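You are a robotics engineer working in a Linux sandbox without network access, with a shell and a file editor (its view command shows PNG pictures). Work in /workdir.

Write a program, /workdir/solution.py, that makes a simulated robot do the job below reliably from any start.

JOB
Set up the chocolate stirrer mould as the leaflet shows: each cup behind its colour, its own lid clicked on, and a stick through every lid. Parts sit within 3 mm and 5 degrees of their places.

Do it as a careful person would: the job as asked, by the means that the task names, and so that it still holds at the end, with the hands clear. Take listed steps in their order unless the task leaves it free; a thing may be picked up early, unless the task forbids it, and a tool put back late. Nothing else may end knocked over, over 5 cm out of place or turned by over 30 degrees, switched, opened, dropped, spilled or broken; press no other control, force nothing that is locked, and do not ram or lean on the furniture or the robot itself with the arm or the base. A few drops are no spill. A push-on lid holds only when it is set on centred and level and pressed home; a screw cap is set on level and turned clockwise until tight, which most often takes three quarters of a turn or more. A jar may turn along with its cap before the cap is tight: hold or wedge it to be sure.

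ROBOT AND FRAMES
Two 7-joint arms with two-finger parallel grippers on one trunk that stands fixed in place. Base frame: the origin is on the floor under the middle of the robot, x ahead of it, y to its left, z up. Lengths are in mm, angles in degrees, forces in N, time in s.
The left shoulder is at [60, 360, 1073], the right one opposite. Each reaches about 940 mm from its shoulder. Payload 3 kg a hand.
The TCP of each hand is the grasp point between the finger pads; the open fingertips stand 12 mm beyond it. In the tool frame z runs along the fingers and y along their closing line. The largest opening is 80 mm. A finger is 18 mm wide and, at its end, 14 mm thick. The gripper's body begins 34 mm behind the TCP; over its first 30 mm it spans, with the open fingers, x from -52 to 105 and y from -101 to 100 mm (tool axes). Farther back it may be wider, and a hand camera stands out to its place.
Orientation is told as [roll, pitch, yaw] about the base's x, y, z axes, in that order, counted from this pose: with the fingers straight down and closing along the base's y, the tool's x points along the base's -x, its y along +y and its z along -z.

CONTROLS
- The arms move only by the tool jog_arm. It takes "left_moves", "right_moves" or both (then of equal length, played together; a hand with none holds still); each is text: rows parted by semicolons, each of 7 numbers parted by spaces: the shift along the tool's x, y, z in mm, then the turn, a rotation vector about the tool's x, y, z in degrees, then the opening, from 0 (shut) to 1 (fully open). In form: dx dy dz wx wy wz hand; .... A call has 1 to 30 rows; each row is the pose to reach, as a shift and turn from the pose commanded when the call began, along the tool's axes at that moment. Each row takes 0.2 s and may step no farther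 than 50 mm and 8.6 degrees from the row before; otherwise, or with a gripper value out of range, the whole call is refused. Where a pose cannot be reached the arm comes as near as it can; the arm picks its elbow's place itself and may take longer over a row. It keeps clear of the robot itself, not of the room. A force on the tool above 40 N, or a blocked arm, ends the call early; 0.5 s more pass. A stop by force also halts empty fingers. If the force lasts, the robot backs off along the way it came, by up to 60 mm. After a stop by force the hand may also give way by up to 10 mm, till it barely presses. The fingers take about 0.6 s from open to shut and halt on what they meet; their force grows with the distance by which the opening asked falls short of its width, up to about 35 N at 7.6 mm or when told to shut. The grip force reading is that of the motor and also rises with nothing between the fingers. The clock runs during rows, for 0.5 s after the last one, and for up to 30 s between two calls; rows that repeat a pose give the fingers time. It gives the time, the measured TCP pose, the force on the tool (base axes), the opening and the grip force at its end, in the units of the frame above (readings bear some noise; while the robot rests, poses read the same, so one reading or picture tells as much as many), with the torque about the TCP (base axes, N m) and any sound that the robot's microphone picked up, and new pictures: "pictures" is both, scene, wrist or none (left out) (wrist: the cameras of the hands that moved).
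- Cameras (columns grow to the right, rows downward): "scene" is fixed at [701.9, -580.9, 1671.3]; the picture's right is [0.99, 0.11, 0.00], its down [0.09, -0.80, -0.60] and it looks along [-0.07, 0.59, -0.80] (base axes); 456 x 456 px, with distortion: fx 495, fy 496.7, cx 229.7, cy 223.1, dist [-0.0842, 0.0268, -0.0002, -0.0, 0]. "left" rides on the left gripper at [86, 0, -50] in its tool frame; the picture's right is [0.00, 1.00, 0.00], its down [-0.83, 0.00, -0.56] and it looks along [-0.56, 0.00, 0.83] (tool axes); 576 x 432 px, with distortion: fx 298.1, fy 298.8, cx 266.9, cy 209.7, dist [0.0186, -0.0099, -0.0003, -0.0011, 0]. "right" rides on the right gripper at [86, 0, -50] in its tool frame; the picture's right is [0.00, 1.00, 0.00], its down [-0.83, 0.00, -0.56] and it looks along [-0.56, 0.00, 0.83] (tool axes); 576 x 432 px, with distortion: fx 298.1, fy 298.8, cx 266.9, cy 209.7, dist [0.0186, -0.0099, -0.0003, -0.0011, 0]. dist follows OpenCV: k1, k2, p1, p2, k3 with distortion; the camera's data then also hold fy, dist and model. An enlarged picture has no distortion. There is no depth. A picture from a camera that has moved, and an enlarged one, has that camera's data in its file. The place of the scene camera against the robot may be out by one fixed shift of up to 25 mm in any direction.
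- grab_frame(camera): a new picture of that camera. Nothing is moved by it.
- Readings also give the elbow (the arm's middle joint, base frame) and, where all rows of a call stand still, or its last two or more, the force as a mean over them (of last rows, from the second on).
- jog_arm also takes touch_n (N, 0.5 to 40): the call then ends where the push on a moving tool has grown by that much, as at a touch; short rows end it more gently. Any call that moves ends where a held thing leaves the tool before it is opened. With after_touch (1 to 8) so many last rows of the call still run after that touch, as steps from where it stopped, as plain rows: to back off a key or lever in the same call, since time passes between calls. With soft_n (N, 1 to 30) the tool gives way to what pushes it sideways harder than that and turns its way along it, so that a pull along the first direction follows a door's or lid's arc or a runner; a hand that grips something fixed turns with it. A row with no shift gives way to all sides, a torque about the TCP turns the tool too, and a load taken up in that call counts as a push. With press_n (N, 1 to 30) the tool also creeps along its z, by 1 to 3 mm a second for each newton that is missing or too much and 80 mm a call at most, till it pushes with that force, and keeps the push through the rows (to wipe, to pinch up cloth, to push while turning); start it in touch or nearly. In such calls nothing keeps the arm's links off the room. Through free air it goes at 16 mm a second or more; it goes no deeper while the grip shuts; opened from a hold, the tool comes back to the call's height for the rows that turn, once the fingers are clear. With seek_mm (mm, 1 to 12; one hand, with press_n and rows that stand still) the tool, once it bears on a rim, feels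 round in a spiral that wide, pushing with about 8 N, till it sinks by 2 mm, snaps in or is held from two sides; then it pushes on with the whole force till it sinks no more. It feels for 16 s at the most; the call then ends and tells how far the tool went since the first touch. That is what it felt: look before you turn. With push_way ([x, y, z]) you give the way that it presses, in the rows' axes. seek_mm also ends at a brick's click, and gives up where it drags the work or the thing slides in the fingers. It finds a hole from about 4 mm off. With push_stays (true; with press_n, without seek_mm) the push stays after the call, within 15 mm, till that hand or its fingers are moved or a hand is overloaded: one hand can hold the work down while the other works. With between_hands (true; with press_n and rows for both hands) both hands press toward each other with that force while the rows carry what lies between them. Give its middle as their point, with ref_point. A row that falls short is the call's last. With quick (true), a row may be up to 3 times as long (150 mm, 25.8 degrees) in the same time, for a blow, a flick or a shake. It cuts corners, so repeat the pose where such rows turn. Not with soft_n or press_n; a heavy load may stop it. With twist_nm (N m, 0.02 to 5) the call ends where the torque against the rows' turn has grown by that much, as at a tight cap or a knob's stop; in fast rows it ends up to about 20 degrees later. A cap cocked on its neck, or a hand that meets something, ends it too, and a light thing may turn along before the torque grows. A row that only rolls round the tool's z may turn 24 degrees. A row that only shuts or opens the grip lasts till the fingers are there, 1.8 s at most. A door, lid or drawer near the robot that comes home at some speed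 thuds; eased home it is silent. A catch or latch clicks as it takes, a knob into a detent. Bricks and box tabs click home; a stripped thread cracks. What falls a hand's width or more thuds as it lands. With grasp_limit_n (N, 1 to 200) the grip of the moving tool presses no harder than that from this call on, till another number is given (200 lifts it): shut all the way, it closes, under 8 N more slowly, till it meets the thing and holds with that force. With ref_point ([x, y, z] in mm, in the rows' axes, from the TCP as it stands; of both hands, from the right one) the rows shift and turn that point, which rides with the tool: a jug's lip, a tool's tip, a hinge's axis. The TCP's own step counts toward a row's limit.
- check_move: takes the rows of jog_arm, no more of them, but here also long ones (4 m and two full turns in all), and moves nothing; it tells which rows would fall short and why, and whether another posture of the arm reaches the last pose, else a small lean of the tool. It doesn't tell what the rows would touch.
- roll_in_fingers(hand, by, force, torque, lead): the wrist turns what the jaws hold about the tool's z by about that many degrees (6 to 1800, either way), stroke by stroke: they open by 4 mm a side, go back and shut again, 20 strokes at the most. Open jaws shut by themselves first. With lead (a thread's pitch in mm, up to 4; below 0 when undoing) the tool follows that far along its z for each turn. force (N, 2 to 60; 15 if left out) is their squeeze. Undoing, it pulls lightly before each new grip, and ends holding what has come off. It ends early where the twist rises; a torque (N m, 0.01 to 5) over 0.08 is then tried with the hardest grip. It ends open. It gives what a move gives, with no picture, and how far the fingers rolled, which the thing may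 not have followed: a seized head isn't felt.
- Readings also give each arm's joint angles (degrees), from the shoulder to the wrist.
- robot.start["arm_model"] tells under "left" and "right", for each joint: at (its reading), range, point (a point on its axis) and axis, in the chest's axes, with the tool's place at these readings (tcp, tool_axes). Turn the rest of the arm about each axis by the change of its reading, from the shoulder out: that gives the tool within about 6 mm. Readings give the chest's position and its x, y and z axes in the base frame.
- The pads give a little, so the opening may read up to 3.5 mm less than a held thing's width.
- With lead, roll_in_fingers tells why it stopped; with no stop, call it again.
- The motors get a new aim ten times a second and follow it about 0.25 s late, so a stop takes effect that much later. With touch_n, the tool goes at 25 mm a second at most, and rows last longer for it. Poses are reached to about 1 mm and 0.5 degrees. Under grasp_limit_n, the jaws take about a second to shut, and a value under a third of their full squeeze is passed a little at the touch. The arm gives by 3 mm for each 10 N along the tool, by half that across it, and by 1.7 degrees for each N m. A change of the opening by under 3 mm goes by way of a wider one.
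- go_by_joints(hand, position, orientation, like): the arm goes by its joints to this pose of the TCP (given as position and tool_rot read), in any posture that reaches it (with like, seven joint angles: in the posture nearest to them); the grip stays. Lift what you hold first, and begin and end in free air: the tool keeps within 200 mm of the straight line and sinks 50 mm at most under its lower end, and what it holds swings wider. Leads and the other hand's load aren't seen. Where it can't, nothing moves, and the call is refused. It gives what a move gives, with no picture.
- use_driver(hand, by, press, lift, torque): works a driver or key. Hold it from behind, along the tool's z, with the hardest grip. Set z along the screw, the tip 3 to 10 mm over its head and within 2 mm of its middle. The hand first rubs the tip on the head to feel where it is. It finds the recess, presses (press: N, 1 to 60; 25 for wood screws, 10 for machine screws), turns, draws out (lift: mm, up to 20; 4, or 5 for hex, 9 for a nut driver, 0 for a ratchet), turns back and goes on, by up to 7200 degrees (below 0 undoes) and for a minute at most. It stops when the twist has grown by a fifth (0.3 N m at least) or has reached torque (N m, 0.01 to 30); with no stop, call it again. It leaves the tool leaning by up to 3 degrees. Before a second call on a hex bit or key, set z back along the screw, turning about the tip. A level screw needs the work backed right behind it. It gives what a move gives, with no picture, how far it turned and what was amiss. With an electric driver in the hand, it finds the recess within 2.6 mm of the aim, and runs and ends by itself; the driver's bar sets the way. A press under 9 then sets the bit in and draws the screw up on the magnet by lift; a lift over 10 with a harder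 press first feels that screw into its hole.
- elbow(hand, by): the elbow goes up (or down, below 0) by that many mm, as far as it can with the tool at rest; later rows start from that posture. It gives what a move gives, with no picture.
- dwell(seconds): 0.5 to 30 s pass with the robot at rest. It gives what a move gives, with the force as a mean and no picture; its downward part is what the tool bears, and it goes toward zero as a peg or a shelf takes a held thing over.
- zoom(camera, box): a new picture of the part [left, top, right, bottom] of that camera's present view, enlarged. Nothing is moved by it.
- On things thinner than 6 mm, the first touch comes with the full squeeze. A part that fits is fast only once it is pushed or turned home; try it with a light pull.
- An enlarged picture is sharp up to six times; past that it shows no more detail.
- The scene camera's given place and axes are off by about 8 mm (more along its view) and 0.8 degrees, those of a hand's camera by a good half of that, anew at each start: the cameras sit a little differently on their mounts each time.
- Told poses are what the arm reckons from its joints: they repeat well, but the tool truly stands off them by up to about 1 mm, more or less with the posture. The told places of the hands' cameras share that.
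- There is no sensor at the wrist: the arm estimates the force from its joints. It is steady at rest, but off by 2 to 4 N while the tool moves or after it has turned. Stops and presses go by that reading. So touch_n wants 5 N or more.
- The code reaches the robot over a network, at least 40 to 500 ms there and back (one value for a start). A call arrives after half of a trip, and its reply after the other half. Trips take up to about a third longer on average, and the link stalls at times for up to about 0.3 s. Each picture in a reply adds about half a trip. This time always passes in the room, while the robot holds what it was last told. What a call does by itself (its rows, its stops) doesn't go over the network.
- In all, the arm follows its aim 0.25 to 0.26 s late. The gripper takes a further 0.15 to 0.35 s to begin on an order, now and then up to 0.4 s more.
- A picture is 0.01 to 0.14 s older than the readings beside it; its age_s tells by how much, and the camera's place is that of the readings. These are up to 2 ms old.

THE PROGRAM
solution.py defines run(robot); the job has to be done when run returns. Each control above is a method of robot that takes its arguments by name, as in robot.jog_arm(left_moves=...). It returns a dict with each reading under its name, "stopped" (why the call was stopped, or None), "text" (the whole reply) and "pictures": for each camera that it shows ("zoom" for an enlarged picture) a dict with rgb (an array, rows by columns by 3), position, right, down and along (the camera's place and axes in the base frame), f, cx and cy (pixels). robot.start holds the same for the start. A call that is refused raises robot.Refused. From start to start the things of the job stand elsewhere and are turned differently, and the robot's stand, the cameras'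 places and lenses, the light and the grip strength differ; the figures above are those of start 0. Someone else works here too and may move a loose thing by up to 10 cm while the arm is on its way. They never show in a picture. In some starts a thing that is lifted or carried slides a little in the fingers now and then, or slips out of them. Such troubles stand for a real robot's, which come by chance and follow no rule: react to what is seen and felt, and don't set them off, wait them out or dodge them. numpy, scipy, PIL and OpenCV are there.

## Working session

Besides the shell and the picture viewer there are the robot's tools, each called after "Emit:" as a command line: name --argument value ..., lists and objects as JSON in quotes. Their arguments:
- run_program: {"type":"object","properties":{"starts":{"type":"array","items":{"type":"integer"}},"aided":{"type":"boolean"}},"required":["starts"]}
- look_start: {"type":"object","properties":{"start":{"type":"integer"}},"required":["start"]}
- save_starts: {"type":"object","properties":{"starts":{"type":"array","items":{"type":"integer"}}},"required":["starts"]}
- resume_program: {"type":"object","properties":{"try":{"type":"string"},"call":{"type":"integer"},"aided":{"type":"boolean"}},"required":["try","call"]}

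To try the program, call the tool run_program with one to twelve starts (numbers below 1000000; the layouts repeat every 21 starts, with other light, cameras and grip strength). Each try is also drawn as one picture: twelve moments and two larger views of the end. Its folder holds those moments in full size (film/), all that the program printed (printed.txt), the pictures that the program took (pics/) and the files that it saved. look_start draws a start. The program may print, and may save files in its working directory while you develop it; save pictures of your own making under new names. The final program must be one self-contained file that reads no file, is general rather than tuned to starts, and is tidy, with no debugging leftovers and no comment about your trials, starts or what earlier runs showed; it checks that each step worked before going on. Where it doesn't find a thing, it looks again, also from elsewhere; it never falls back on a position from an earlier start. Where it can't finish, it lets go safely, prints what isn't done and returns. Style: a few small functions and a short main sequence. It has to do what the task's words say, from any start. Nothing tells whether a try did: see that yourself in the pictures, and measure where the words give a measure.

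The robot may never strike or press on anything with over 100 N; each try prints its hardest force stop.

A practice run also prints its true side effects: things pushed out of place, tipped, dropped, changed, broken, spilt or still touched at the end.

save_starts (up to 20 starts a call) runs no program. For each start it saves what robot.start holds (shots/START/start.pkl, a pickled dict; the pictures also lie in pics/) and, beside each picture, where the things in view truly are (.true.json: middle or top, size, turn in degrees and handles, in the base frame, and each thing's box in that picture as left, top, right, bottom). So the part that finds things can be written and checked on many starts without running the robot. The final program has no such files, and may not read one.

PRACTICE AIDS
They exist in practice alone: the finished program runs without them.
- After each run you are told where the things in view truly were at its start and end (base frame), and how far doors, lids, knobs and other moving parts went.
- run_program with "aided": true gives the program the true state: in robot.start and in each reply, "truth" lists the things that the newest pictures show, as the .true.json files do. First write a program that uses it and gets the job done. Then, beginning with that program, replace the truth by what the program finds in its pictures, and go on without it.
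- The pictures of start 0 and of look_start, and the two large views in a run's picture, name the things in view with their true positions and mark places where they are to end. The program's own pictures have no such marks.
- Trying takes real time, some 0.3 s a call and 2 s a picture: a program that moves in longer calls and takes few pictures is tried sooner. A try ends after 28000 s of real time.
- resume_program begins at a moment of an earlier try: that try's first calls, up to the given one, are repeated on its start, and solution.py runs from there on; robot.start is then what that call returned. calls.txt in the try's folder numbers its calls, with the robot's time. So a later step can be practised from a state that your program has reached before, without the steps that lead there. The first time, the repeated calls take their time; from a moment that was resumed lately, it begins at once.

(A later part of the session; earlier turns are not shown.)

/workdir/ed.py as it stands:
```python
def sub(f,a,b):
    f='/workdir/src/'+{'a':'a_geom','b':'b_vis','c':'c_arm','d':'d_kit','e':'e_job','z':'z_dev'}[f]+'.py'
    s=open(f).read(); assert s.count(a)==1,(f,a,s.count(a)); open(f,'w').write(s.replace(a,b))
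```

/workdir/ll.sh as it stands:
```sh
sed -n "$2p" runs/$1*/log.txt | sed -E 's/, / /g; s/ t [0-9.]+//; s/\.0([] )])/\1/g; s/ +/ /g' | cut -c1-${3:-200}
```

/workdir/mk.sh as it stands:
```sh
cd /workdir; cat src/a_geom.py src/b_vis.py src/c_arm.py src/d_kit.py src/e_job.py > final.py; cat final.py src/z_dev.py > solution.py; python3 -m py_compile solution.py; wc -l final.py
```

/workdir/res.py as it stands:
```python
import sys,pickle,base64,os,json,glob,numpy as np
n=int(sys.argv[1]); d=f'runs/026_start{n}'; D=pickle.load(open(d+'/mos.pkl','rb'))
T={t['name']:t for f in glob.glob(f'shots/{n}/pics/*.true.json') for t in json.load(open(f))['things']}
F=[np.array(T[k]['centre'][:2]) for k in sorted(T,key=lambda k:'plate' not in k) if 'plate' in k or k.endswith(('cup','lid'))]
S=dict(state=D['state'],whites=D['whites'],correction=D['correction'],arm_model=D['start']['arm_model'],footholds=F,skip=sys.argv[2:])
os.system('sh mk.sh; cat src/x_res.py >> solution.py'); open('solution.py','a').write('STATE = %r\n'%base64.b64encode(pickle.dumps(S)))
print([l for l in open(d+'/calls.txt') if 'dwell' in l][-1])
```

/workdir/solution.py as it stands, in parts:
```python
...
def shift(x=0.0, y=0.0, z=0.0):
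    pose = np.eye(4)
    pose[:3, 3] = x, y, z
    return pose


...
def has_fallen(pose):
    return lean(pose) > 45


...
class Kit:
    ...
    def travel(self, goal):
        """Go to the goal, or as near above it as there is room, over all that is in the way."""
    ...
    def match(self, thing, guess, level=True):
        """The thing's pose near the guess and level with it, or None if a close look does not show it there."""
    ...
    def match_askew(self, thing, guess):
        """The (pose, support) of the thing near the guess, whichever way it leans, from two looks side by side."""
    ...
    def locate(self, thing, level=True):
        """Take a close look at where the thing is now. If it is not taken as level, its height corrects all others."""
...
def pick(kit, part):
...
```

```bash
cd /workdir && sh ll.sh 032 1,143 | grep "LID \[ *7[1-4][0-9.]* *[0-9]" | cut -c1-110; sh ll.sh 032 136,143 | cut -c1-120
```

```text
 match v11 LID [734. 8.8 903.3] d [-1.6 -1.5 0. ] lean 0.2 su 0.33/0.18 n2
 match v14 LID [726.1 7.3 903.5] d [-9.5 -3. 0.2] lean 0.4 su 0.71/0.18 n2
 check_grip v63 LID [723.5 -26.2 930. ] d [-0.2 -0.2 0.1] lean 0.1 su 0.98/0.98 n1
 match v67 LID [721.2 9.1 903.9] d [-4.9 1.8 0.6] lean 0.5 su 0.53/0.19 n2
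 #190 jog [730.9 -39.9 971.2] [0.1 20.1 -157.3] F [-1.2 2.4 -1.7] op 0 q [-15 44 50 93 -48 43 -150] 
 match v66 LID [768.5 -23.2 903.1] d [-0.4 -0.1 -0.2] lean 0.2 su 0.98/0.98 n2
HOME orange lid [-1. -0.2 0. ] lean 0.0
HOME cream lid [-4.3 -9.8 0. ] lean 0.0
> pick cream lid cpu 198
PLAN pick cost 32 heading -10 tilt 17 roll -8 w 38.5 sw 0 regrip 1 gaps [5. 7.5 8.4]
 #193 jog [684.1 13.8 978.2] [-8.2 16.9 167.1] F [-0.1 1.7 -2.2] op 47.5 q [-6 38 46 95 -46 45 -110] 
 match v67 LID [721.2 9.1 903.9] d [-4.9 1.8 0.6] lean 0.5 su 0.53/0.19 n2
```

```bash
cd /workdir && python3 - <<'E'
from ed import sub
sub('d','''        pose = self.match_askew(thing, thing.pose)[0] if thing.askew else self.match(thing, thing.pose, level)
        if pose is None:
''','''        pose = None if thing.askew else self.match(thing, thing.pose, level)
        if pose is None and thing in self.parts and not thing.seated:
            (pose, _), thing.askew = self.match_askew(thing, thing.pose), True
        if pose is None:
''')
sub('d','support > 0.62','support > 0.68')
sub('e','arm, fallen = kit.arm, has_fallen(part.pose)','arm, fallen, askew = kit.arm, has_fallen(part.pose), part.askew')
sub('e','''    kit.locate(part)
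    kit.travel(shift(z=top + 9)''','''    kit.locate(part)
    if part.askew and not askew:
        return pick(kit, part)
    kit.travel(shift(z=top + 9)''')
E
python3 res.py 7 "green lid"; cat >> solution.py <<'E'
_inst = install
def install(kit, part):
    if part.name == 'cream lid': _inst(kit, part)
E
```

```text
1246 final.py
336 456.2 s dwell
```

Emit:
resume_program --try "026_start7" --call 336 --aided true

```text
start 7: the program ran to its end; ended at 669 s after 130 calls; force stops 0; side effects: sm lid3 on the floor; picture: runs/033_start7/film.png
truly, at the start (base frame, mm): mould stand middle [753.0, -5.0, 878.0], turned -47.0 degrees; four-hole plate middle [666.0, -46.0, 855.0], turned -43.0 degrees; brown mould cup middle [583.0, -77.0, 869.0], turned -44.0 degrees; wooden stirrer stick middle [601.0, 171.0, 901.0], turned -61.0 degrees; cream mould cup middle [467.0, 34.0, 869.0], turned -107.0 degrees; wooden stirrer stick middle [624.0, 129.0, 901.0], turned -61.0 degrees; orange mould cup middle [640.0, -126.0, 869.0], turned -48.0 degrees; wooden stirrer stick middle [562.0, 149.0, 901.0], turned -61.0 degrees; green mould cup middle [523.0, -18.0, 869.0], turned -29.0 degrees; wooden stirrer stick middle [586.0, 107.0, 901.0], turned -61.0 degrees; brown mould lid middle [793.0, -180.0, 857.0], turned -51.0 degrees; cream mould lid middle [899.0, -123.0, 857.0], turned -38.0 degrees; orange mould lid middle [686.0, -174.0, 857.0], turned -49.0 degrees; green mould lid middle [745.0, -272.0, 857.0], turned 168.0 degrees; leaflet middle [816.0, 148.0, 983.0], turned -46.0 degrees; stick block middle [593.0, 139.0, 864.0], turned -61.0 degrees
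truly, at the end (base frame, mm): mould stand middle [753.0, -5.0, 878.0], turned -47.0 degrees; four-hole plate middle [753.0, -5.0, 895.0], turned -47.0 degrees; brown mould cup middle [703.0, 47.0, 889.0], turned -88.0 degrees; wooden stirrer stick middle [601.0, 171.0, 901.0], turned -61.0 degrees; cream mould cup middle [736.0, 12.0, 889.0], turned -170.0 degrees; wooden stirrer stick middle [624.0, 129.0, 901.0], turned -61.0 degrees; orange mould cup middle [769.0, -23.0, 889.0], turned -85.0 degrees; wooden stirrer stick middle [562.0, 149.0, 901.0], turned -61.0 degrees; green mould cup middle [802.0, -58.0, 889.0], turned -66.0 degrees; wooden stirrer stick middle [586.0, 107.0, 901.0], turned -61.0 degrees; brown mould lid middle [702.0, 42.0, 914.0], turned -42.0 degrees; cream mould lid middle [736.0, 12.0, 910.0], turned -12.0 degrees; orange mould lid middle [639.0, -120.0, 857.0], turned -53.0 degrees; green mould lid middle [182.0, -186.0, 7.0], turned -146.0 degrees; leaflet middle [816.0, 148.0, 983.0], turned -46.0 degrees; stick block middle [593.0, 139.0, 864.0], turned -61.0 degrees
```

```bash
cd /workdir && python3 rs.py '033*'; python3 res.py 1
```

```text
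== runs/033_start7
cream lid: @ 
1246 final.py
283 332.6 s dwell
```

Emit:
resume_program --try "026_start1" --call 283 --aided true

```text
start 1: the program ran to its end; ended at 1464 s after 720 calls; force stops 0; side effects: none; picture: runs/034_start1/film.png
truly, at the start (base frame, mm): mould stand middle [725.0, -6.0, 878.0], turned -45.0 degrees; four-hole plate middle [653.0, -54.0, 855.0], turned -45.0 degrees; brown mould cup middle [557.0, -94.0, 869.0], turned 75.0 degrees; wooden stirrer stick middle [581.0, 156.0, 901.0], turned -40.0 degrees; cream mould cup middle [488.0, 84.0, 869.0], turned -32.0 degrees; wooden stirrer stick middle [618.0, 125.0, 901.0], turned -40.0 degrees; orange mould cup middle [616.0, -148.0, 869.0], turned -165.0 degrees; wooden stirrer stick middle [552.0, 123.0, 901.0], turned -40.0 degrees; green mould cup middle [471.0, 8.0, 869.0], turned -41.0 degrees; wooden stirrer stick middle [589.0, 92.0, 901.0], turned -40.0 degrees; brown mould lid middle [790.0, -178.0, 857.0], turned -22.0 degrees; cream mould lid middle [867.0, -156.0, 857.0], turned -51.0 degrees; orange mould lid middle [681.0, -184.0, 857.0], turned -11.0 degrees; green mould lid middle [760.0, -250.0, 857.0], turned 97.0 degrees; stick block middle [585.0, 124.0, 864.0], turned -40.0 degrees; leaflet middle [812.0, 140.0, 983.0], turned -44.0 degrees
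truly, at the end (base frame, mm): mould stand middle [726.0, -3.0, 878.0], turned -44.0 degrees; four-hole plate middle [726.0, -3.0, 895.0], turned -44.0 degrees; brown mould cup middle [675.0, 48.0, 889.0], turned 15.0 degrees; wooden stirrer stick middle [794.0, -1.0, 855.0], turned -11.0 degrees; cream mould cup middle [709.0, 14.0, 889.0], turned -99.0 degrees; wooden stirrer stick middle [606.0, 161.0, 855.0], turned 50.0 degrees; orange mould cup middle [743.0, -19.0, 889.0], turned -179.0 degrees; wooden stirrer stick middle [761.0, -111.0, 855.0], turned 88.0 degrees; green mould cup middle [777.0, -53.0, 889.0], turned -139.0 degrees; wooden stirrer stick middle [675.0, 48.0, 919.0], turned -47.0 degrees; brown mould lid middle [675.0, 48.0, 910.0], turned -60.0 degrees; cream mould lid middle [709.0, 14.0, 910.0], turned -69.0 degrees; orange mould lid middle [743.0, -19.0, 910.0], turned -40.0 degrees; green mould lid middle [777.0, -53.0, 910.0], turned 95.0 degrees; leaflet middle [812.0, 140.0, 983.0], turned -44.0 degrees; stick block middle [585.0, 124.0, 864.0], turned -40.0 degrees
Setback: there is no room to take hold of the stick for the green lid
Setback: there is no room to take hold of the stick for the green lid
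Setback: there is no room to take hold of the stick for the green lid
Setback: there is no room to take hold of the stick for the orange lid
Setback: there is no room to take hold of the stick for the orange lid
Setback: there is no room to take hold of the stick for the orange lid
Setback: the fingers missed the stick for the cream lid
Setback: the fingers missed the stick for the cream lid
Setback: the fingers missed the stick for the cream lid
```

```bash
cd /workdir && python3 rs.py '034*'
```

```text
== runs/034_start1
green cup: 
orange cup: pick c31 h15 t7 roll 19 w40.4; @631 -99 869 0 0 pick c3 h24 t14 w40.4; 
cream cup: 
brown cup: pick c-72 h43 t45 w33.8; SD c5 h9 t-24 w40.4; @583 -87 869 0 0 pick c3 h27 t20 w40.4; 
green lid: 
orange lid: 
cream lid: 
brown lid: 
stick green : 583:!there is no room to take hold of the stick for t @; @ @ 611:!GAVE UP stick for the green lid @; 
stick orange: 616:!there is no room to take hold of the stick for t @; @ @ 643:!GAVE UP stick for the orange lid @; 
stick cream : pick c39 h48 t20 w6 sw60; 666:!the fingers missed the stick for the cream lid @760 -109 855 0 87; @760 -109 855 0 87 pick c40 h52 t20 w6 sw60; @759 -109 855 0 87 pick c40 h55 t20 w6 sw60; 734:!GAVE UP stick for the cream lid @761 -111 855 0 87; 
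stick brown : 
```

```bash
cd /workdir && sh ll.sh 034 650,666 | sed -E 's/ q \[[^]]*\]//' | cut -c1-150; grep -n "grasp_limit" runs/034*/log.txt | tail -4 | sed -E 's/ q \[[^]]*\]//' | cut -c1-150
```

```text
 #632 go_ [620 -90.2 1250.7] [-0.1 34.2 -154.9] F [-2.2 0.5 1.4] op 0 
 #633 jog [726.8 -143 922.1] [-0.2 20 -132.1] F [-0.6 1.7 -0.2] op 58.2 
 match v221 STICK [717. -99.2 852.5] d [-0.3 1. 0.4] lean 86.4 su 0.73/0.73 n2
 #636 jog [757.3 -108.4 886.8] [-0.1 20 -131.7] F [-2.1 1.7 0.3] op 58.2 
 match v222 STICK [717.4 -99.2 852.1] d [ 0.4 0.1 -0.1] lean 87.1 su 0.88/0.86 n2
 #639 jog [757.6 -108.8 864.9] [-0.1 20 -132.1] F [1.1 -1 0.4] op 58.2 {'touch_n': 10} 
 TRUTH stick [(761 -110 855 0 87)]
 #640 jog [757.7 -108.9 865.1] [-0.1 20 -132.1] F [1.2 -0.6 0] op 58.2 
 #642 jog [758.9 -108.1 871.7] [0.5 20.5 -132.1] F [3.3 0.9 13.2] op 0 {'grasp_limit_n': 12} 
 TRUTH mould stand [(725 -5 878 -45 0)]
 TRUTH stick [(760 -110 855 0 87)]
 TRUTH orange cup [(742 -21 889 0 0)]
 TRUTH green cup [(775 -56 889 0 0)]
 TRUTH orange lid [(742 -21 910 0 0)]
 TRUTH green lid [(775 -56 910 0 0)]
 #643 jog [759.1 -108.2 871.3] [0.5 20.4 -132] F [2.9 -0.3 0.7] op 58.4 
 TRUTH stick [(760 -109 855 0 87)]
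658:   #642 jog t 1350.4 [758.9, -108.1, 871.7] [0.5, 20.5, -132.1] F [3.3, 0.9, 13.2] op 0.0 {'grasp_limit_n': 12} 
688:   #664 jog t 1382.2 [757.3, -109.5, 871.6] [0.0, 20.5, -128.3] F [-0.7, 1.0, 12.9] op 0.0 {'grasp_limit_n': 12} 
721:   #686 jog t 1413.9 [756.7, -108.5, 871.4] [-0.2, 20.7, -125.5] F [-1.5, -0.2, 12.6] op 0.0 {'grasp_limit_n': 12} 
747:   #701 jog t 1440.2 [589.5, 92.1, 945.7] [-0.1, 19.9, -139.1] F [0.9, 1.0, 1.2] op 13.4 {'grasp_limit_n': 12} 
```

```bash
cd /workdir && ls && wc -l src/* && cat mk.sh && cat src/a*.py
```

```text
__pycache__
ba0.pkl
ba0.py
ba1.py
c1.py
cams.py
col0.py
ed.py
f0.py
f1.py
f2.py
f3.py
fallen.pkl
final.py
fing0.py
g0.py
g1.py
g2.py
ik0.py
lf0.py
lg.sh
lib0.py
ll.sh
m1.py
m2.py
mk.sh
mo.py
mont.py
off.py
old
ov0.py
p0.py
p1.py
p2.py
p3.py
p4.py
p5.py
pics
qs.py
res.py
rs.py
runs
shots
show.py
sl.py
sm.py
solution.py
src
start0
sv.py
t1.py
t2.py
t3.py
t4.py
t5.py
t6.py
t7.py
t8.py
t9.py
tab.py
th.py
  280 src/a_geom.py
  188 src/b_vis.py
  206 src/c_arm.py
  258 src/d_kit.py
  314 src/e_job.py
   11 src/x_exp.py
   39 src/x_mos.py
   25 src/x_res.py
   21 src/y_drop.py
   86 src/z_dev.py
 1428 total
cd /workdir; cat src/a_geom.py src/b_vis.py src/c_arm.py src/d_kit.py src/e_job.py > final.py; cat final.py src/z_dev.py > solution.py; python3 -m py_compile solution.py; wc -l final.py
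"""Set up the chocolate stirrer mould: plate, cups, lids, then sticks.

The right hand does all of it, leaning forward with its camera on the far side, so that
the camera looks down on both the part in the fingers and the place where it goes.
Lengths are in mm, angles in degrees; a pose is a 4x4 matrix in the base frame.
"""
import copy
import functools
import itertools
from dataclasses import dataclass
from typing import NamedTuple

import cv2
import numpy as np
from scipy.optimize import least_squares
from scipy.spatial.transform import Rotation


class Trouble(Exception):
    """A step did not work out."""


# ---------------------------------------------------------------- poses

UP = np.array([0.0, 0.0, 1.0])


def shift(x=0.0, y=0.0, z=0.0):
    pose = np.eye(4)
    pose[:3, 3] = x, y, z
    return pose


def turn(x=0.0, y=0.0, z=0.0):
    """The turn by this rotation vector."""
    pose = np.eye(4)
    pose[:3, :3] = cv2.Rodrigues(np.radians([x, y, z]))[0]
    return pose


def rotvec(pose):
    return Rotation.from_matrix(pose[:3, :3]).as_rotvec(degrees=True)


def inv(pose):
    return np.linalg.inv(pose)


def apply(pose, points):
    return np.asarray(points, float) @ pose[:3, :3].T + pose[:3, 3]


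def spot(pose):
    return pose[:3, 3].copy()


def moved_to(pose, point):
    return shift(*(point - spot(pose))) @ pose


def turned(pose, rotation, point):
    """The pose turned by the rotation vector about this point."""
    return shift(*point) @ turn(*rotation) @ shift(*-point) @ pose


def spun(pose, angle, about=(0, 0, 0)):
    """The pose turned about the upright through this point of it."""
    return turned(pose, angle * UP, apply(pose, about))


def bearing(vector):
    return np.degrees(np.arctan2(vector[1], vector[0]))


def length(vectors):
    return np.linalg.norm(vectors, axis=-1)


def unit(vectors):
    return vectors / np.maximum(length(vectors), 1e-9)[..., None]


def lean(pose):
    """How far the pose's z axis is from upright."""
    return np.degrees(np.arccos(np.clip(pose[2, 2], -1, 1)))


def has_fallen(pose):
    return lean(pose) > 45


# ---------------------------------------------------------------- shapes

def circle(radius):
    angles = np.linspace(0, 2 * np.pi, int(24 + 2.4 * radius), endpoint=False)
    return radius * np.c_[np.cos(angles), np.sin(angles), 0 * angles]


class Prism(NamedTuple):
    """An upright cylinder (radius r) or box (half sides a, b)."""
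    z0: float
    z1: float
    r: float = 0.0
    a: float = 0.0
    b: float = 0.0
    x: float = 0.0
    y: float = 0.0

    def distance(self, points):
        dx, dy = abs(points[..., 0] - self.x) - self.a, abs(points[..., 1] - self.y) - self.b
        dz = np.maximum(self.z0 - points[..., 2], points[..., 2] - self.z1)
        return corner_distance(corner_distance(dx, dy) - self.r, dz)

    def perimeter(self):
        """Points round the footprint and their outward normals."""
        if self.r:
            return circle(self.r) + (self.x, self.y, 0), unit(circle(self.r))
        rows = [(s * self.a, t, 0, s, 0, 0) for s in (-1, 1)
                for t in np.linspace(2 - self.b, self.b - 2, int(8 + self.b / 2))]
        rows += [(t, s * self.b, 0, 0, s, 0) for s in (-1, 1)
                 for t in np.linspace(2 - self.a, self.a - 2, int(8 + self.a / 2))]
        return np.array(rows)[:, :3] + (self.x, self.y, 0), np.array(rows)[:, 3:]

    def skin(self):
        """Points all over the surface."""
        half = np.array([self.a + self.r, self.b + self.r, (self.z1 - self.z0) / 2])
        ticks = [np.linspace(-h, h, int(2 * h / np.clip(half.max() / 4, 4, 10)) + 2) for h in half]
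        points = np.array(list(itertools.product(*ticks)))
        points = points[(abs(points) == half).any(axis=1)]
        if self.r:
            points[:, :2] /= np.maximum(length(points[:, :2]) / self.r, 1)[:, None]
        return points + (self.x, self.y, self.z0 + half[2])


def corner_distance(u, v):
    return np.hypot(np.maximum(u, 0), np.maximum(v, 0)) + np.minimum(np.maximum(u, v), 0)


class Shape(NamedTuple):
    solids: tuple = ()
    bores: tuple = ()
    plain: tuple = ()       # solids that only take up room
    profile: tuple = ()     # (radius, height) round a turned part, for its outline when it is tipped
    lines: tuple = ()       # if any, they are looked for instead of the outline

    @property
    def round(self):
        return self.solids[0].r > 0

    @property
    def top(self):
        return self.bounds()[1][2] * UP

    @property
    def step(self):
        """The turn that moves its outermost points by 2 mm."""
        return np.degrees(2 / length(self.skin() - self.top / 2).max())

    def middle(self, pose):
        return apply(pose, self.top / 2)

    @functools.cache
    def skin(self):
        return np.vstack([prism.skin() for prism in self.solids + self.plain])

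    @functools.cache
    def bounds(self):
        return self.skin().min(axis=0), self.skin().max(axis=0)

    def foot(self, pose):
        """The lowest point of the shape at this pose."""
        points = apply(pose, self.skin())
        return points[points[:, 2] < points[:, 2].min() + 0.3].mean(axis=0)

    def resting(self, pose):
        """The pose moved so that the shape touches the level of the origin, with its middle over that."""
        return shift(*-self.middle(pose)[:2], -self.foot(pose)[2]) @ pose

    def distance(self, points, most):
        """How far the points are from the shape, up to that much."""
        near = ((points > self.bounds()[0] - most) & (points < self.bounds()[1] + most)).all(axis=-1)
        distances = np.full(near.shape, float(most))
        if near.any():
            solid = np.min([prism.distance(points[near]) for prism in self.solids + self.plain], axis=0)
            bores = [bore._replace(z0=bore.z0 - 99 * (bore.z0 <= 0), z1=bore.z1 + 99) for bore in self.bores]
            distances[near] = np.max([solid] + [-bore.distance(points[near]) for bore in bores], axis=0)
        return np.minimum(distances, most)

    def hides(self, points, eye, margin):
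        """Which points the shape covers as seen from the eye."""
        steps = np.r_[np.geomspace(0.003, 0.1, 14), np.linspace(0.12, 0.9, 45)]
        rays = points[:, None] + (eye - points)[:, None] * steps[:, None]
        return self.distance(rays, 1).min(axis=1) < margin

    def edges(self, pose, eye):
        """Points and tangents, in the shape's frame, of the outline and of the bores' mouths as seen from the eye."""
        if self.lines:
            starts, ends = np.array(self.lines).transpose(1, 0, 2)
            points = np.linspace(0.88 * starts + 0.12 * ends, 0.15 * starts + 0.85 * ends, 20, axis=1)
            return points.reshape(-1, 3), np.repeat(unit(ends - starts), 20, axis=0)
        eye, tipped = apply(inv(pose), eye), self.profile and lean(pose) > 20
        points, tangents = map(np.vstack, self.turned_edges(eye) if tipped else self.prism_edges(eye))
        shown = ~self.hides(points, eye, -0.5 if tipped else -0.05)
        return points[shown], tangents[shown]

    def prism_edges(self, eye):
        points, tangents = [], []
        for prism in self.solids + self.bores:
            bore = prism in self.bores
            foot, normals = prism.perimeter()
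            facing = ((eye - foot) * normals).sum(axis=1) * (-1 if bore else 1)
            for z, cap in ((prism.z0, eye[2] < prism.z0), (prism.z1, eye[2] > prism.z1)):
                keep = (((facing > 0) != cap) | (bore and cap)) & (not (bore and 0 < z < prism.z1))
                points.append(foot[keep] + z * UP)
                tangents.append(np.cross(UP, normals[keep]))
            if prism.r and not bore:
                heights = np.arange(prism.z0 + 1, prism.z1, 1.5 / max(length(unit(eye)[:2]), 0.1))
                for i in np.flatnonzero(facing * np.roll(facing, 1) < 0):
                    points.append(foot[i if abs(facing[i]) < abs(facing[i - 1]) else i - 1] + np.outer(heights, UP))
                    tangents.append(np.tile(UP, (len(heights), 1)))
        return points, tangents

    def turned_edges(self, eye):
        outward = unit(circle(12))
        rings = np.array([radius * outward + z * UP for radius, z in self.profile])
        along, across = np.diff(rings, axis=0), np.cross(UP, outward)
        facing = (np.cross(across, along) * (eye - rings[1:])).sum(axis=2) > 0
        sharp = (np.cross(unit(along[1:]), unit(along[:-1])) * across).sum(axis=2) > 0.8
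        ring, i = np.nonzero((facing[1:] != facing[:-1]) | (sharp & facing[1:]))
        points, tangents = [rings[ring + 1, i]], [across[i]]
        for ring, i in zip(*np.nonzero(facing != np.roll(facing, 1, axis=1))):
            steps = np.arange(0.7, length(along[ring, i]), 1.5)
            points.append(rings[ring, i] + np.outer(steps, unit(along[ring, i])))
            tangents.append(np.tile(unit(along[ring, i]), (len(steps), 1)))
        return points, tangents


def looks_round(shape, pose):
    return shape.round and abs(pose[2, 2]) > 0.99


SEATS = (72.0, 24.0, -24.0, -72.0)
PINS = (-108.0, 108.0)
PLATE = Shape((Prism(0.3, 9.6, a=117.9, b=25.9),),
              tuple(Prism(0, 9.6, 17.7, x=x) for x in SEATS) + tuple(Prism(0, 9.6, 4.5, x=x) for x in PINS))
STAND = Shape(tuple(Prism(8, 39.5, a=9.8, b=25.8, x=x) for x in PINS), (),
              tuple(Prism(40, 57, 4, x=x) for x in PINS)
              + (Prism(0, 7.9, a=118, b=30), Prism(0, 22, a=97, b=1.5, y=-27.5)))
CUP = Shape((Prism(29.6, 38.5, 20.4),), (Prism(4, 39, 15.1),), (Prism(8.5, 30, 16.9), Prism(0, 8.5, 14.3)),
            ((0, 0), (14.3, 0), (16.9, 8.5), (16.9, 29.6), (20.4, 29.6), (20.4, 38.5), (15.1, 38.5), (15.1, 38)))
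LID = Shape((Prism(5.8, 13.5, 19.4),), (Prism(0.1, 14, 5.1),), (Prism(0, 6, 13.6),),
            ((3.3, 0.5), (3.3, 0), (13.3, 0), (14.2, 5.8), (19.4, 5.8), (19.4, 13.5), (5.1, 13.5)))
STICK = Shape((Prism(76, 88.8, 6.9), Prism(0, 76, 3)), (), (Prism(88, 90, 5.5),),
              ((0.5, 0), (2.7, 1.6), (2.7, 73.6), (7, 77.1), (7, 88.8), (5.5, 90), (0, 90)))
RESTS = {CUP: (0, 81, 180), LID: (0, 180), STICK: (87,)}    # the leans at which they can lie on the table
ODD_LEANS = {PLATE: (0, 25, 45), CUP: (0, 25, 50, 75, 100, 130), LID: (0, 30, 55, 125, 150, 180), STICK: (25, 40, 60, 87)}
BLOCK = Shape((Prism(1.5, 28, a=38, b=35.9),))
BLOCK_HOLES = np.array([shift(x, y, 6) for x in (24, -24) for y in (-22, 22)])
TABLE = Shape(plain=(Prism(-300, 0, a=700, b=700),))
LEAFLET = Shape(plain=(Prism(-60, 3, a=213, b=150, y=150),),
                lines=tuple(((x, y, 0), (x + 140, y, 0)) for x in (-210, -70, 70) for y in (4, 12.5))
                + tuple(((x, 5, 0), (x, 65, 0)) for x in (-210, -200, -100, 50, 200, 210)))
LEAFLET_SLOPE = turn(x=60)

PAD_LINES = {-1: (((8.35, -9.49, 10.19), (8.35, -9.43, -4.66)), ((8.45, -8.05, -5.21), (-8.5, -8.06, -5.19)),
                  ((-8.5, -7.85, -5.27), (-9.07, 0.17, -4.75)), ((4.96, 0.02, 12.91), (7.41, -9.52, 11.28))),
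             1: (((8.75, 9.46, 9.09), (8.94, 9.4, -5.22)), ((8.91, 7.98, -5.41), (-8.03, 8.1, -5.35)),
                 ((-8.11, 8.11, -5.47), (-9.13, 0.22, -4.73)), ((6.6, 0.09, 11.87), (6.37, 8.99, 12.24)))}
PALM = Shape(plain=(Prism(-40, -34, a=17, b=101), Prism(-52, -40, a=21, b=101), Prism(-64, -52, a=25, b=101),
                    Prism(-100, -64, a=31, b=101), Prism(-83, -46, a=11, b=25, x=-41), Prism(-295, -100, 55),
                    Prism(-76, -42, a=19, b=15, x=99), Prism(-100, -60, a=30, b=15, x=60)))


def fingers(opening):
    """The two fingers in the tool's frame, with the outlines of their pads as the hand's camera sees them."""
    steps = ((-5.5, 12, 8.8, 0, 14), (-14, -5.5, 9.5, 8, 19), (-24, -14, 10, 11, 23), (-36, -24, 10.5, 12, 27))
    return Shape(plain=tuple(Prism(z0, z1, a=a, b=(y1 - y0) / 2, y=side * (opening + y0 + y1) / 2)
                             for z0, z1, a, y0, y1 in steps for side in (-1, 1)),
                 lines=tuple(tuple((x, y + side * opening / 2, z) for x, y, z in line)
                             for side, lines in PAD_LINES.items() for line in lines))
```

```bash
cd /workdir && cat src/b*.py
```

```text
# ---------------------------------------------------------------- seeing

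class View:
    """An undistorted picture, the pose of its camera and the (shape, pose) pairs that stand in its way."""

    def __init__(self, picture, correction, covers=()):
        told = shift(*picture["position"])
        told[:3, :3] = np.c_[picture["right"], picture["down"], picture["along"]]
        self.camera = told @ correction
        self.eye = spot(self.camera)
        self.f, self.centre = picture["f"], np.array([picture["cx"], picture["cy"]])
        self.rgb = cv2.GaussianBlur(np.float32(picture["rgb"]), (0, 0), 0.65 + self.f / 2000)
        self.lab = cv2.cvtColor(self.rgb / 255, cv2.COLOR_RGB2Lab) * np.float32([1, 2, 2])
        self.grain = np.median(length(np.diff(self.lab[::3], axis=1)))
        self.size = np.array(self.rgb.shape[1::-1])
        self.covers = list(covers)

    def past(self, covers):
        """The same view with more things in its way."""
        view = copy.copy(self)
        view.covers = self.covers + covers
        return view

    def project(self, points):
        local = apply(inv(self.camera), points)
        return local[..., :2] / np.maximum(local[..., 2:], 1) * self.f + self.centre

    def scale(self, point):
        """Pixels per mm at this point."""
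        return self.f / max(apply(inv(self.camera), point)[2], 1)

    def frames(self, pixels):
        return ((pixels > 4) & (pixels < self.size - 5)).all(axis=-1)

    def shows(self, points):
        shown = self.frames(self.project(points))
        for shape, pose in self.covers:
            shown &= ~shape.hides(apply(inv(pose), points), apply(inv(pose), self.eye), margin=0.7)
        return shown

    def colours(self, points):
        """The colours at those of the points that are in sight."""
        return sample(self.rgb, self.project(points)[None])[0][self.shows(points)]


def sample(image, pixels):
    return cv2.remap(image, np.float32(pixels), None, cv2.INTER_CUBIC, borderMode=cv2.BORDER_REPLICATE)


def edge_map(view, middle, half, cell):
    """Edge directions, as doubled angles, on a level grid round the middle."""
    ticks = np.arange(-half, half + 1) * cell
    pixels = view.project(middle + np.stack(np.broadcast_arrays(ticks[None], ticks[:, None], 0.0), axis=-1))
    flat = sample(cv2.GaussianBlur(view.lab, (0, 0), max(0.4 * cell * view.scale(middle), 0.1)), pixels)
    gx, gy = cv2.Sobel(flat, -1, 1, 0) / 8, cv2.Sobel(flat, -1, 0, 1) / 8
    xx, yy, xy = (gx * gx).sum(axis=2), (gy * gy).sum(axis=2), (gx * gy).sum(axis=2)
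    field = np.dstack([xx - yy, 2 * xy]) * (view.frames(pixels) / (xx + yy + 4))[..., None]
    return cv2.GaussianBlur(np.float32(field), (0, 0), 0.7)


def search(view, shape, pose, reach, turns=(0,), count=1, cell=0.25, axis=UP):
    """The best (score, pose) matches of the shape's edges, level with the pose and within reach of it."""
    eye = view.eye if reach <= 40 else spot(pose) + (0.1, 0.2, 5000)
    points = apply(pose, shape.edges(pose, eye)[0])
    middle = np.r_[shape.middle(pose)[:2], np.median(points[:, 2])]
    cell = max(cell, min(max(reach / 40, 0.7 / view.scale(middle)), 1.2))
    span, size = int(reach / cell), int((1.3 * length(points - middle).max() + 3) / cell)
    field = edge_map(view, middle, span + size, cell)
    poses, scores = [turned(pose, angle * axis, shape.middle(pose)) for angle in turns], []
    for pose in poses:
        points, tangents = shape.edges(pose, eye)
        rays = apply(pose, [points, points + 0.1 * tangents]) - eye
        first, second = (eye + rays * (middle[2] - eye[2]) / rays[..., 2:] - middle)[..., :2] / cell
        normal = 2 * np.arctan2(*(second - first).T)
        template = np.zeros((2 * size + 1, 2 * size + 1, 2), np.float32)
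        columns, rows = np.clip(np.round(first).astype(int) + size, 0, 2 * size).T
        np.add.at(template, (rows, columns), np.c_[np.cos(normal), -np.sin(normal)] / len(points))
        scores.append(cv2.matchTemplate(field, template, cv2.TM_CCORR))
    best, which, matches = np.max(scores, axis=0), np.argmax(scores, axis=0), []
    for _ in range(count):
        row, column = np.unravel_index(best.argmax(), best.shape)
        offset = shift((column - span) * cell, (row - span) * cell)
        matches.append((best[row, column], offset @ poses[which[row, column]]))
        cv2.circle(best, (int(column), int(row)), int(12 / cell), -1, -1)
    return matches


def nearest_edges(view, shape, pose, window):
    """Model points in sight, the picture's edges within the window of them, and scaled edge normals."""
    points, tangents = shape.edges(pose, view.eye)
    shown = view.shows(apply(pose, points))
    points, tangents = points[shown], tangents[shown]
    if len(points) == 0:
        return points, np.zeros((0, 2)), np.zeros((0, 2))
    pixels = view.project(apply(pose, points))
    normals = unit(view.project(apply(pose, points + 0.1 * tangents)) - pixels)[:, ::-1] * (1, -1)
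    scale = view.scale(apply(pose, points).mean(axis=0))
    width = max(2.0, np.ceil(window * scale))
    steps = np.arange(-width - 1, width + 1.1, 0.5)
    profiles = np.array([sample(view.lab, (pixels + aside * normals[:, ::-1] * (1, -1))[:, None]
                                + normals[:, None] * steps[:, None]) for aside in (-2, 0, 2)])
    slopes = length((profiles[:, :, 2:] - profiles[:, :, :-2]).mean(axis=0))
    before, here, after = slopes[:, :-2], slopes[:, 1:-1], slopes[:, 2:]
    clutter = 1.5 * view.grain + 0.2 * length(profiles[2] - profiles[0])[:, 2:-2]
    merit = ((here >= before) & (here > after) & (here > clutter)) * np.sqrt(here) * np.exp(-(steps[2:-2] / width) ** 2)
    pick = np.arange(len(points)), merit.argmax(axis=1)
    offsets = steps[2:-2] + 0.25 * (after - before) / np.maximum(2 * here - before - after, 1e-6)
    found = (merit[pick] > 0)[:, None]
    return points, pixels + normals * offsets[pick][:, None] * found, normals * found / scale


def fit(views, shape, pose, freedom, frame=None, windows=(1.6, 1.0, 0.6, 0.4)):
    """Move the pose until the shape's edges lie on those in the views.

    Freedom is how far it may plausibly shift along and turn about the frame's axes.
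    Gives the pose and the share of its edges that the views bear out.
    """
    frame = shift(*spot(pose)) if frame is None else frame
    within = inv(frame) @ pose

    def posed(change):
        return frame @ shift(*(change * freedom)[:3]) @ turn(*(change * freedom)[3:]) @ within

    def misses(change):
        return np.concatenate([((view.project(apply(posed(change), points)) - pixels) * normals).sum(axis=1)
                               for view, (points, pixels, normals) in zip(views, pairs)])

    change = np.zeros(6)
    for window in windows:
        pairs = [nearest_edges(view, shape, posed(change), window) for view in views]
        miss, step = misses(change), np.zeros(6)
        if len(miss) < 15:
            return pose, 0.0
        slopes = np.array([misses(change + 0.001 * axis) - miss for axis in np.eye(6)]).T / 0.001
        for _ in range(6):
            weighted = slopes.T / (0.3 ** 2 * (1 + (4 * (miss + slopes @ step) / window) ** 2))
            step = -np.linalg.solve(weighted @ slopes + np.eye(6), weighted @ miss + change)
        change += step
    found = np.concatenate([length(normals) for _, _, normals in pairs])
    return posed(change), np.mean((found > 0) & (abs(misses(change)) < 0.25 + 0.5 * found))


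def fit_askew(views, shape, guess):
    """Like fit, in two views, for a guess whose lean and whose distance from the first camera are uncertain."""
    ray = unit(views[0].eye - shape.middle(guess))
    across, most = (unit(np.cross(ray, guess[:3, 2])), 80) if shape.round else (guess[:3, 0], 20)
    starts = []
    for angle, nearer in itertools.product(range(-most, most + 1, 10), (-15, 0, 15)):
        start = shift(*nearer * ray) @ turned(guess, angle * across, shape.middle(guess))
        score, start = search(views[0], shape, start, 8, (-shape.step, 0, shape.step), cell=0.5, axis=ray)[0]
        starts.append((score + search(views[1], shape, start, 1.5, cell=0.5)[0][0], start))
    fits = [fit(views, shape, start, (5, 5, 5, 8, 8, 8), windows=(2.5, 1.5, 1, 0.6, 0.4))
            for _, start in sorted(starts, key=lambda match: -match[0])[:6]]
    return max(fits, key=lambda result: result[1])


def levelled(view, shape, pose, like):
    """The pose that looks the same in the view but has the height and the lean of the other."""
    points = shape.edges(pose, view.eye)[0]
    middle = points[view.shows(apply(pose, points))].mean(axis=0)
    like = spun(like, rotvec(pose @ inv(like))[2])
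    ray, point = apply(pose, middle) - view.eye, apply(like, middle)
    return shift(*(view.eye + ray * (point[2] - view.eye[2]) / ray[2] - point)) @ like


def camera_error(views, tool, opening, rough=False):
    """The change to the camera's pose that puts the finger pads where the tool is, and how well they match."""
    pads, seen = fingers(opening), tool
    for view in views:
        view.covers.clear()
    if rough:
        _, seen = max((search(views[0], pads, shift(z=z) @ tool, 18)[0] for z in range(-16, 17, 2)),
                      key=lambda match: match[0])
    seen, support = fit(views, pads, seen, (3, 3, 3, 0.1, 0.1, 0.5) if rough else (20, 20, 20, 8, 8, 8))
    return inv(views[0].camera) @ tool @ inv(seen) @ views[0].camera, support


TONES = {"brown": (0.28, 0.13, -0.87), "cream": (0.04, 0.14, 0.05), "orange": (0.53, 0.6, 0.0),
         "green": (-0.53, 0.2, -0.27)}


def colour_gaps(colours, whites):
    """How unlike each of the kit's colours these samples are, given samples of something white."""
    red, green, blue = np.log((np.median(colours, axis=0) + 1) / (np.median(whites, axis=0) + 1))
    tone = np.array([red - green, green - blue, max(red, green, blue)])
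    return {name: length((tone - wanted) * (1, 1, 0.5)) for name, wanted in TONES.items()}
```

```bash
cd /workdir && cat src/c*.py
```

```text
# ---------------------------------------------------------------- the arm

POINTING_DOWN = np.diag([-1.0, 1.0, -1.0, 1.0])
ELBOW_OUT = -35
FULL_OPENING = 80.0


def hand_pose(point, heading, tilt, roll=0.0):
    """The tool with its camera toward the heading and its fingers leaning that way by tilt."""
    return shift(*point) @ turn(z=heading) @ turn(x=roll) @ turn(z=180) @ turn(y=tilt) @ POINTING_DOWN


HOME = hand_pose((620, -90, 1190), 25, 34)


def backed_off(tool, height):
    """From here the camera sees, past the fingers, where they were."""
    return shift(*(45 * unit(np.cross(tool[:3, 1], UP)) + height * UP)) @ tool


def heading_of(tool):
    """The tool's heading, counted the way round that the wrist can turn."""
    return (bearing(tool[:3, 1]) + 340) % 360 - 250


def between(start, end, share):
    spin = heading_of(end) - heading_of(start)
    tilted = start @ turn(*rotvec(inv(spun(start, spin)) @ end) * share)
    return shift(*share * (spot(end) - spot(start))) @ spun(tilted, spin * share)


def separation(first, second):
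    return length(spot(first) - spot(second)) + length(rotvec(inv(first) @ second))


class Arm:
    def __init__(self, robot, side):
        self.robot, self.side = robot, side
        self.model = {key: np.array(value) for key, value in robot.start["arm_model"][side].items()}
        self.chest = shift(*robot.start["chest position"])
        self.chest[:3, :3] = np.transpose(robot.start["chest axes"])
        self.shoulder = apply(self.chest, self.model["point"][0])
        self.heard = ""
        self.note(robot.start)
        self.asked_opening = FULL_OPENING
        self.correction, self.calibrated = np.eye(4), False
        self.lens = View(robot.start["pictures"][side], self.correction)
        self.mount = inv(self.pose) @ self.lens.camera

    def note(self, reply):
        self.pose = shift(*reply[self.side + "_position"])
        self.pose[:3, :3] = Rotation.from_euler("xyz", reply[self.side + "_tool_rot"], degrees=True).as_matrix()
        self.pose = self.pose @ POINTING_DOWN
        self.opening = reply[self.side + "_opening"]
        self.force = np.array(reply[self.side + "_ft_force"])
        self.joints = np.array(reply[self.side + "_joint angles"])
        self.still = False
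        self.heard += str(reply.get("heard") or "")
        return reply

    def jog(self, changes, **options):
        rows = [np.r_[spot(change), rotvec(change), self.asked_opening / FULL_OPENING] for change in changes]
        text = "; ".join(" ".join(f"{value:.3f}" for value in row) for row in rows)
        return self.note(self.robot.jog_arm(**{self.side + "_moves": text}, **options))

    def move(self, *poses, pace=30, **options):
        """Go through the poses in straight lines. Tells whether a touch, if asked for, ended the move early."""
        path = []
        for start, end in zip((self.pose,) + poses, poses):
            tenth = inv(start) @ between(start, end, 0.1)
            rows = int(10 * max(length(spot(tenth)) / pace, length(rotvec(tenth)) / 6)) + 1
            path += [between(start, end, (row + 1) / rows) for row in range(rows)]
        while path:
            reply = self.jog([inv(self.pose) @ pose for pose in path[:30]], **options)
            if reply["stopped"] and "touch_n" not in options:
                raise Trouble(reply["stopped"])
            if reply["stopped"]:
                return True
            misses = np.array([separation(self.pose, pose) for pose in path[:30]])
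            if misses.min() > 20:
                raise Trouble("the arm fell short of a pose")
            path = path[np.flatnonzero(misses < misses.min() + 3)[-1] + 1:]
        return False

    def settle(self, pose, carried, tolerance):
        """Go to the pose and trim it till what is carried, given in the tool's frame, is that near its place."""
        for _ in range(6):
            self.move(pose, pace=10)
            self.rest()
            error = inv(pose @ carried) @ self.pose @ carried
            if length(spot(error)) < tolerance and length(rotvec(error)) < 2 * tolerance:
                break

    def lower(self, pose, force=10):
        """Feel the way down to the pose. Gives how far above it the tool was stopped."""
        height = np.inf
        while self.move(pose, pace=3, touch_n=force) and self.pose[2, 3] < height - 1.5:
            height = self.pose[2, 3]
            self.move(shift(z=2) @ self.pose)
        return self.pose[2, 3] - pose[2, 3]

    def grip(self, opening, **options):
        self.asked_opening = min(opening, FULL_OPENING)
        return self.jog([np.eye(4)] * 3, **options)

    def rest(self):
        """Wait till the arm has come to rest."""
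        if not self.still:
            self.note(self.robot.dwell(seconds=0.5))
        self.still = True

    def wrist(self, pose):
        """About where the forearm ends when the tool is at this pose."""
        behind, axis = apply(pose, (0, 0, -207)), pose[:3, 2]
        inward = self.shoulder - behind
        return behind + 88 * unit(inward - (inward @ axis) * axis)

    def twist(self, pose):
        return heading_of(pose) - bearing(spot(pose) - self.shoulder)

    def strain(self, pose):
        """How awkward the pose is for the arm; endless when it is out of reach."""
        stretch, twist = length(self.wrist(pose) - self.shoulder), self.twist(pose)
        return np.inf if stretch > 714 or twist > 50 else (twist / 30) ** 2 + max(stretch - 680, 0) ** 2 / 100

    def links(self, joints):
        """The tool's pose at these joint angles, and how far the elbow leans to the left."""
        chain, points = self.chest, []
        for point, axis, angle in zip(self.model["point"], self.model["axis"], joints - self.model["at"]):
            points.append(apply(chain, point))
            chain = chain @ shift(*point) @ turn(*axis * angle) @ shift(*-point)
        tool = shift(*self.model["tcp"])
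        tool[:3, :3] = self.model["tool_axes"].T
        outward, elbow = unit(points[4] - points[0]), points[3] - points[0]
        left = unit(np.cross(UP, outward))
        return chain @ tool, np.degrees(np.arctan2(elbow @ left, elbow @ np.cross(outward, left)))

    def posture(self, pose):
        """Joint angles for the pose with the elbow leaning out, which keeps the wrist off its stops."""
        def misses(joints, wanted):
            tool, elbow = self.links(joints)
            return np.r_[spot(tool) - spot(pose), 5 * rotvec(inv(tool) @ pose), elbow - wanted]

        guess = (bearing(spot(pose) - self.shoulder) - 50, 48, 60, 100, -55, 38, min(-145 - self.twist(pose), 100))
        low, high = (self.model["range"] + (8, -8)).T
        low[1] = 0
        for elbow in (ELBOW_OUT, ELBOW_OUT - 22):
            solution = least_squares(misses, guess, bounds=(low, high), max_nfev=20, ftol=0.01, args=(elbow,))
            if length(solution.fun) < 2:
                return solution.x
        return None

    def swing_to(self, pose):
        """Go to the pose by the joints, ending with the elbow out."""
        joints = self.posture(pose)
        if joints is None:
            raise Trouble("a pose is out of the arm's reach")
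        angles = Rotation.from_matrix((pose @ POINTING_DOWN)[:3, :3]).as_euler("xyz", degrees=True)
        return self.note(self.robot.go_by_joints(hand=self.side, position=spot(pose).tolist(),
                                                 orientation=angles.tolist(), like=joints.tolist()))

    def ease_elbow(self):
        """Bring the elbow back if it has wandered."""
        raised = shift(z=60) @ self.pose
        if abs(self.links(self.joints)[1] - ELBOW_OUT) > 9 and self.posture(raised) is not None:
            self.move(raised)
            self.swing_to(raised)

    def unfold_wrist(self):
        """A wrist that has folded backward would soon reach its stop: go home by the joints."""
        if self.joints[5] < 0:
            self.move(shift(z=max(1040 - self.pose[2, 3], 0)) @ self.pose)
            self.swing_to(HOME)

    def picture(self, points=None):
        """A view of all that the camera sees, or enlarged on these points."""
        low, high = np.zeros(2), self.lens.size
        if points is not None:
            self.lens.camera = self.pose @ self.mount @ self.correction
            pixels = np.clip(self.lens.project(np.array(points)), 0, self.lens.size)
            size = self.lens.size * np.clip((np.ptp(pixels, axis=0) / self.lens.size).max(), 1 / 6, 1)
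            low = np.clip((pixels.min(axis=0) + pixels.max(axis=0) - size) / 2, 0, self.lens.size - size)
            high = low + size
        reply = self.robot.zoom(camera=self.side, box=[int(round(edge)) for edge in (*low, *high)])
        return View(reply["pictures"]["zoom"], self.correction, [(fingers(self.opening), self.pose)])

    def look(self, points=None):
        self.rest()
        return self.picture(points)

    def calibrate(self):
        """Find how the camera truly sits on the hand from where it sees the finger pads."""
        self.correction = np.eye(4)
        self.correction, _ = camera_error([self.look()], self.pose, self.opening, rough=True)
        views = [self.picture(around(apply(self.pose, (0, side * (self.opening / 2 + 5), 2)), 11)) for side in (-1, 1)]
        change, support = camera_error(views, self.pose, self.opening)
        self.correction = self.correction @ change
        self.calibrated = support > 0.8


def around(points, margin):
    """The corners of a cube round each point."""
    corners = np.array(list(itertools.product((-margin, margin), repeat=3)))
    return (np.reshape(points, (-1, 1, 3)) + corners).reshape(-1, 3)
```

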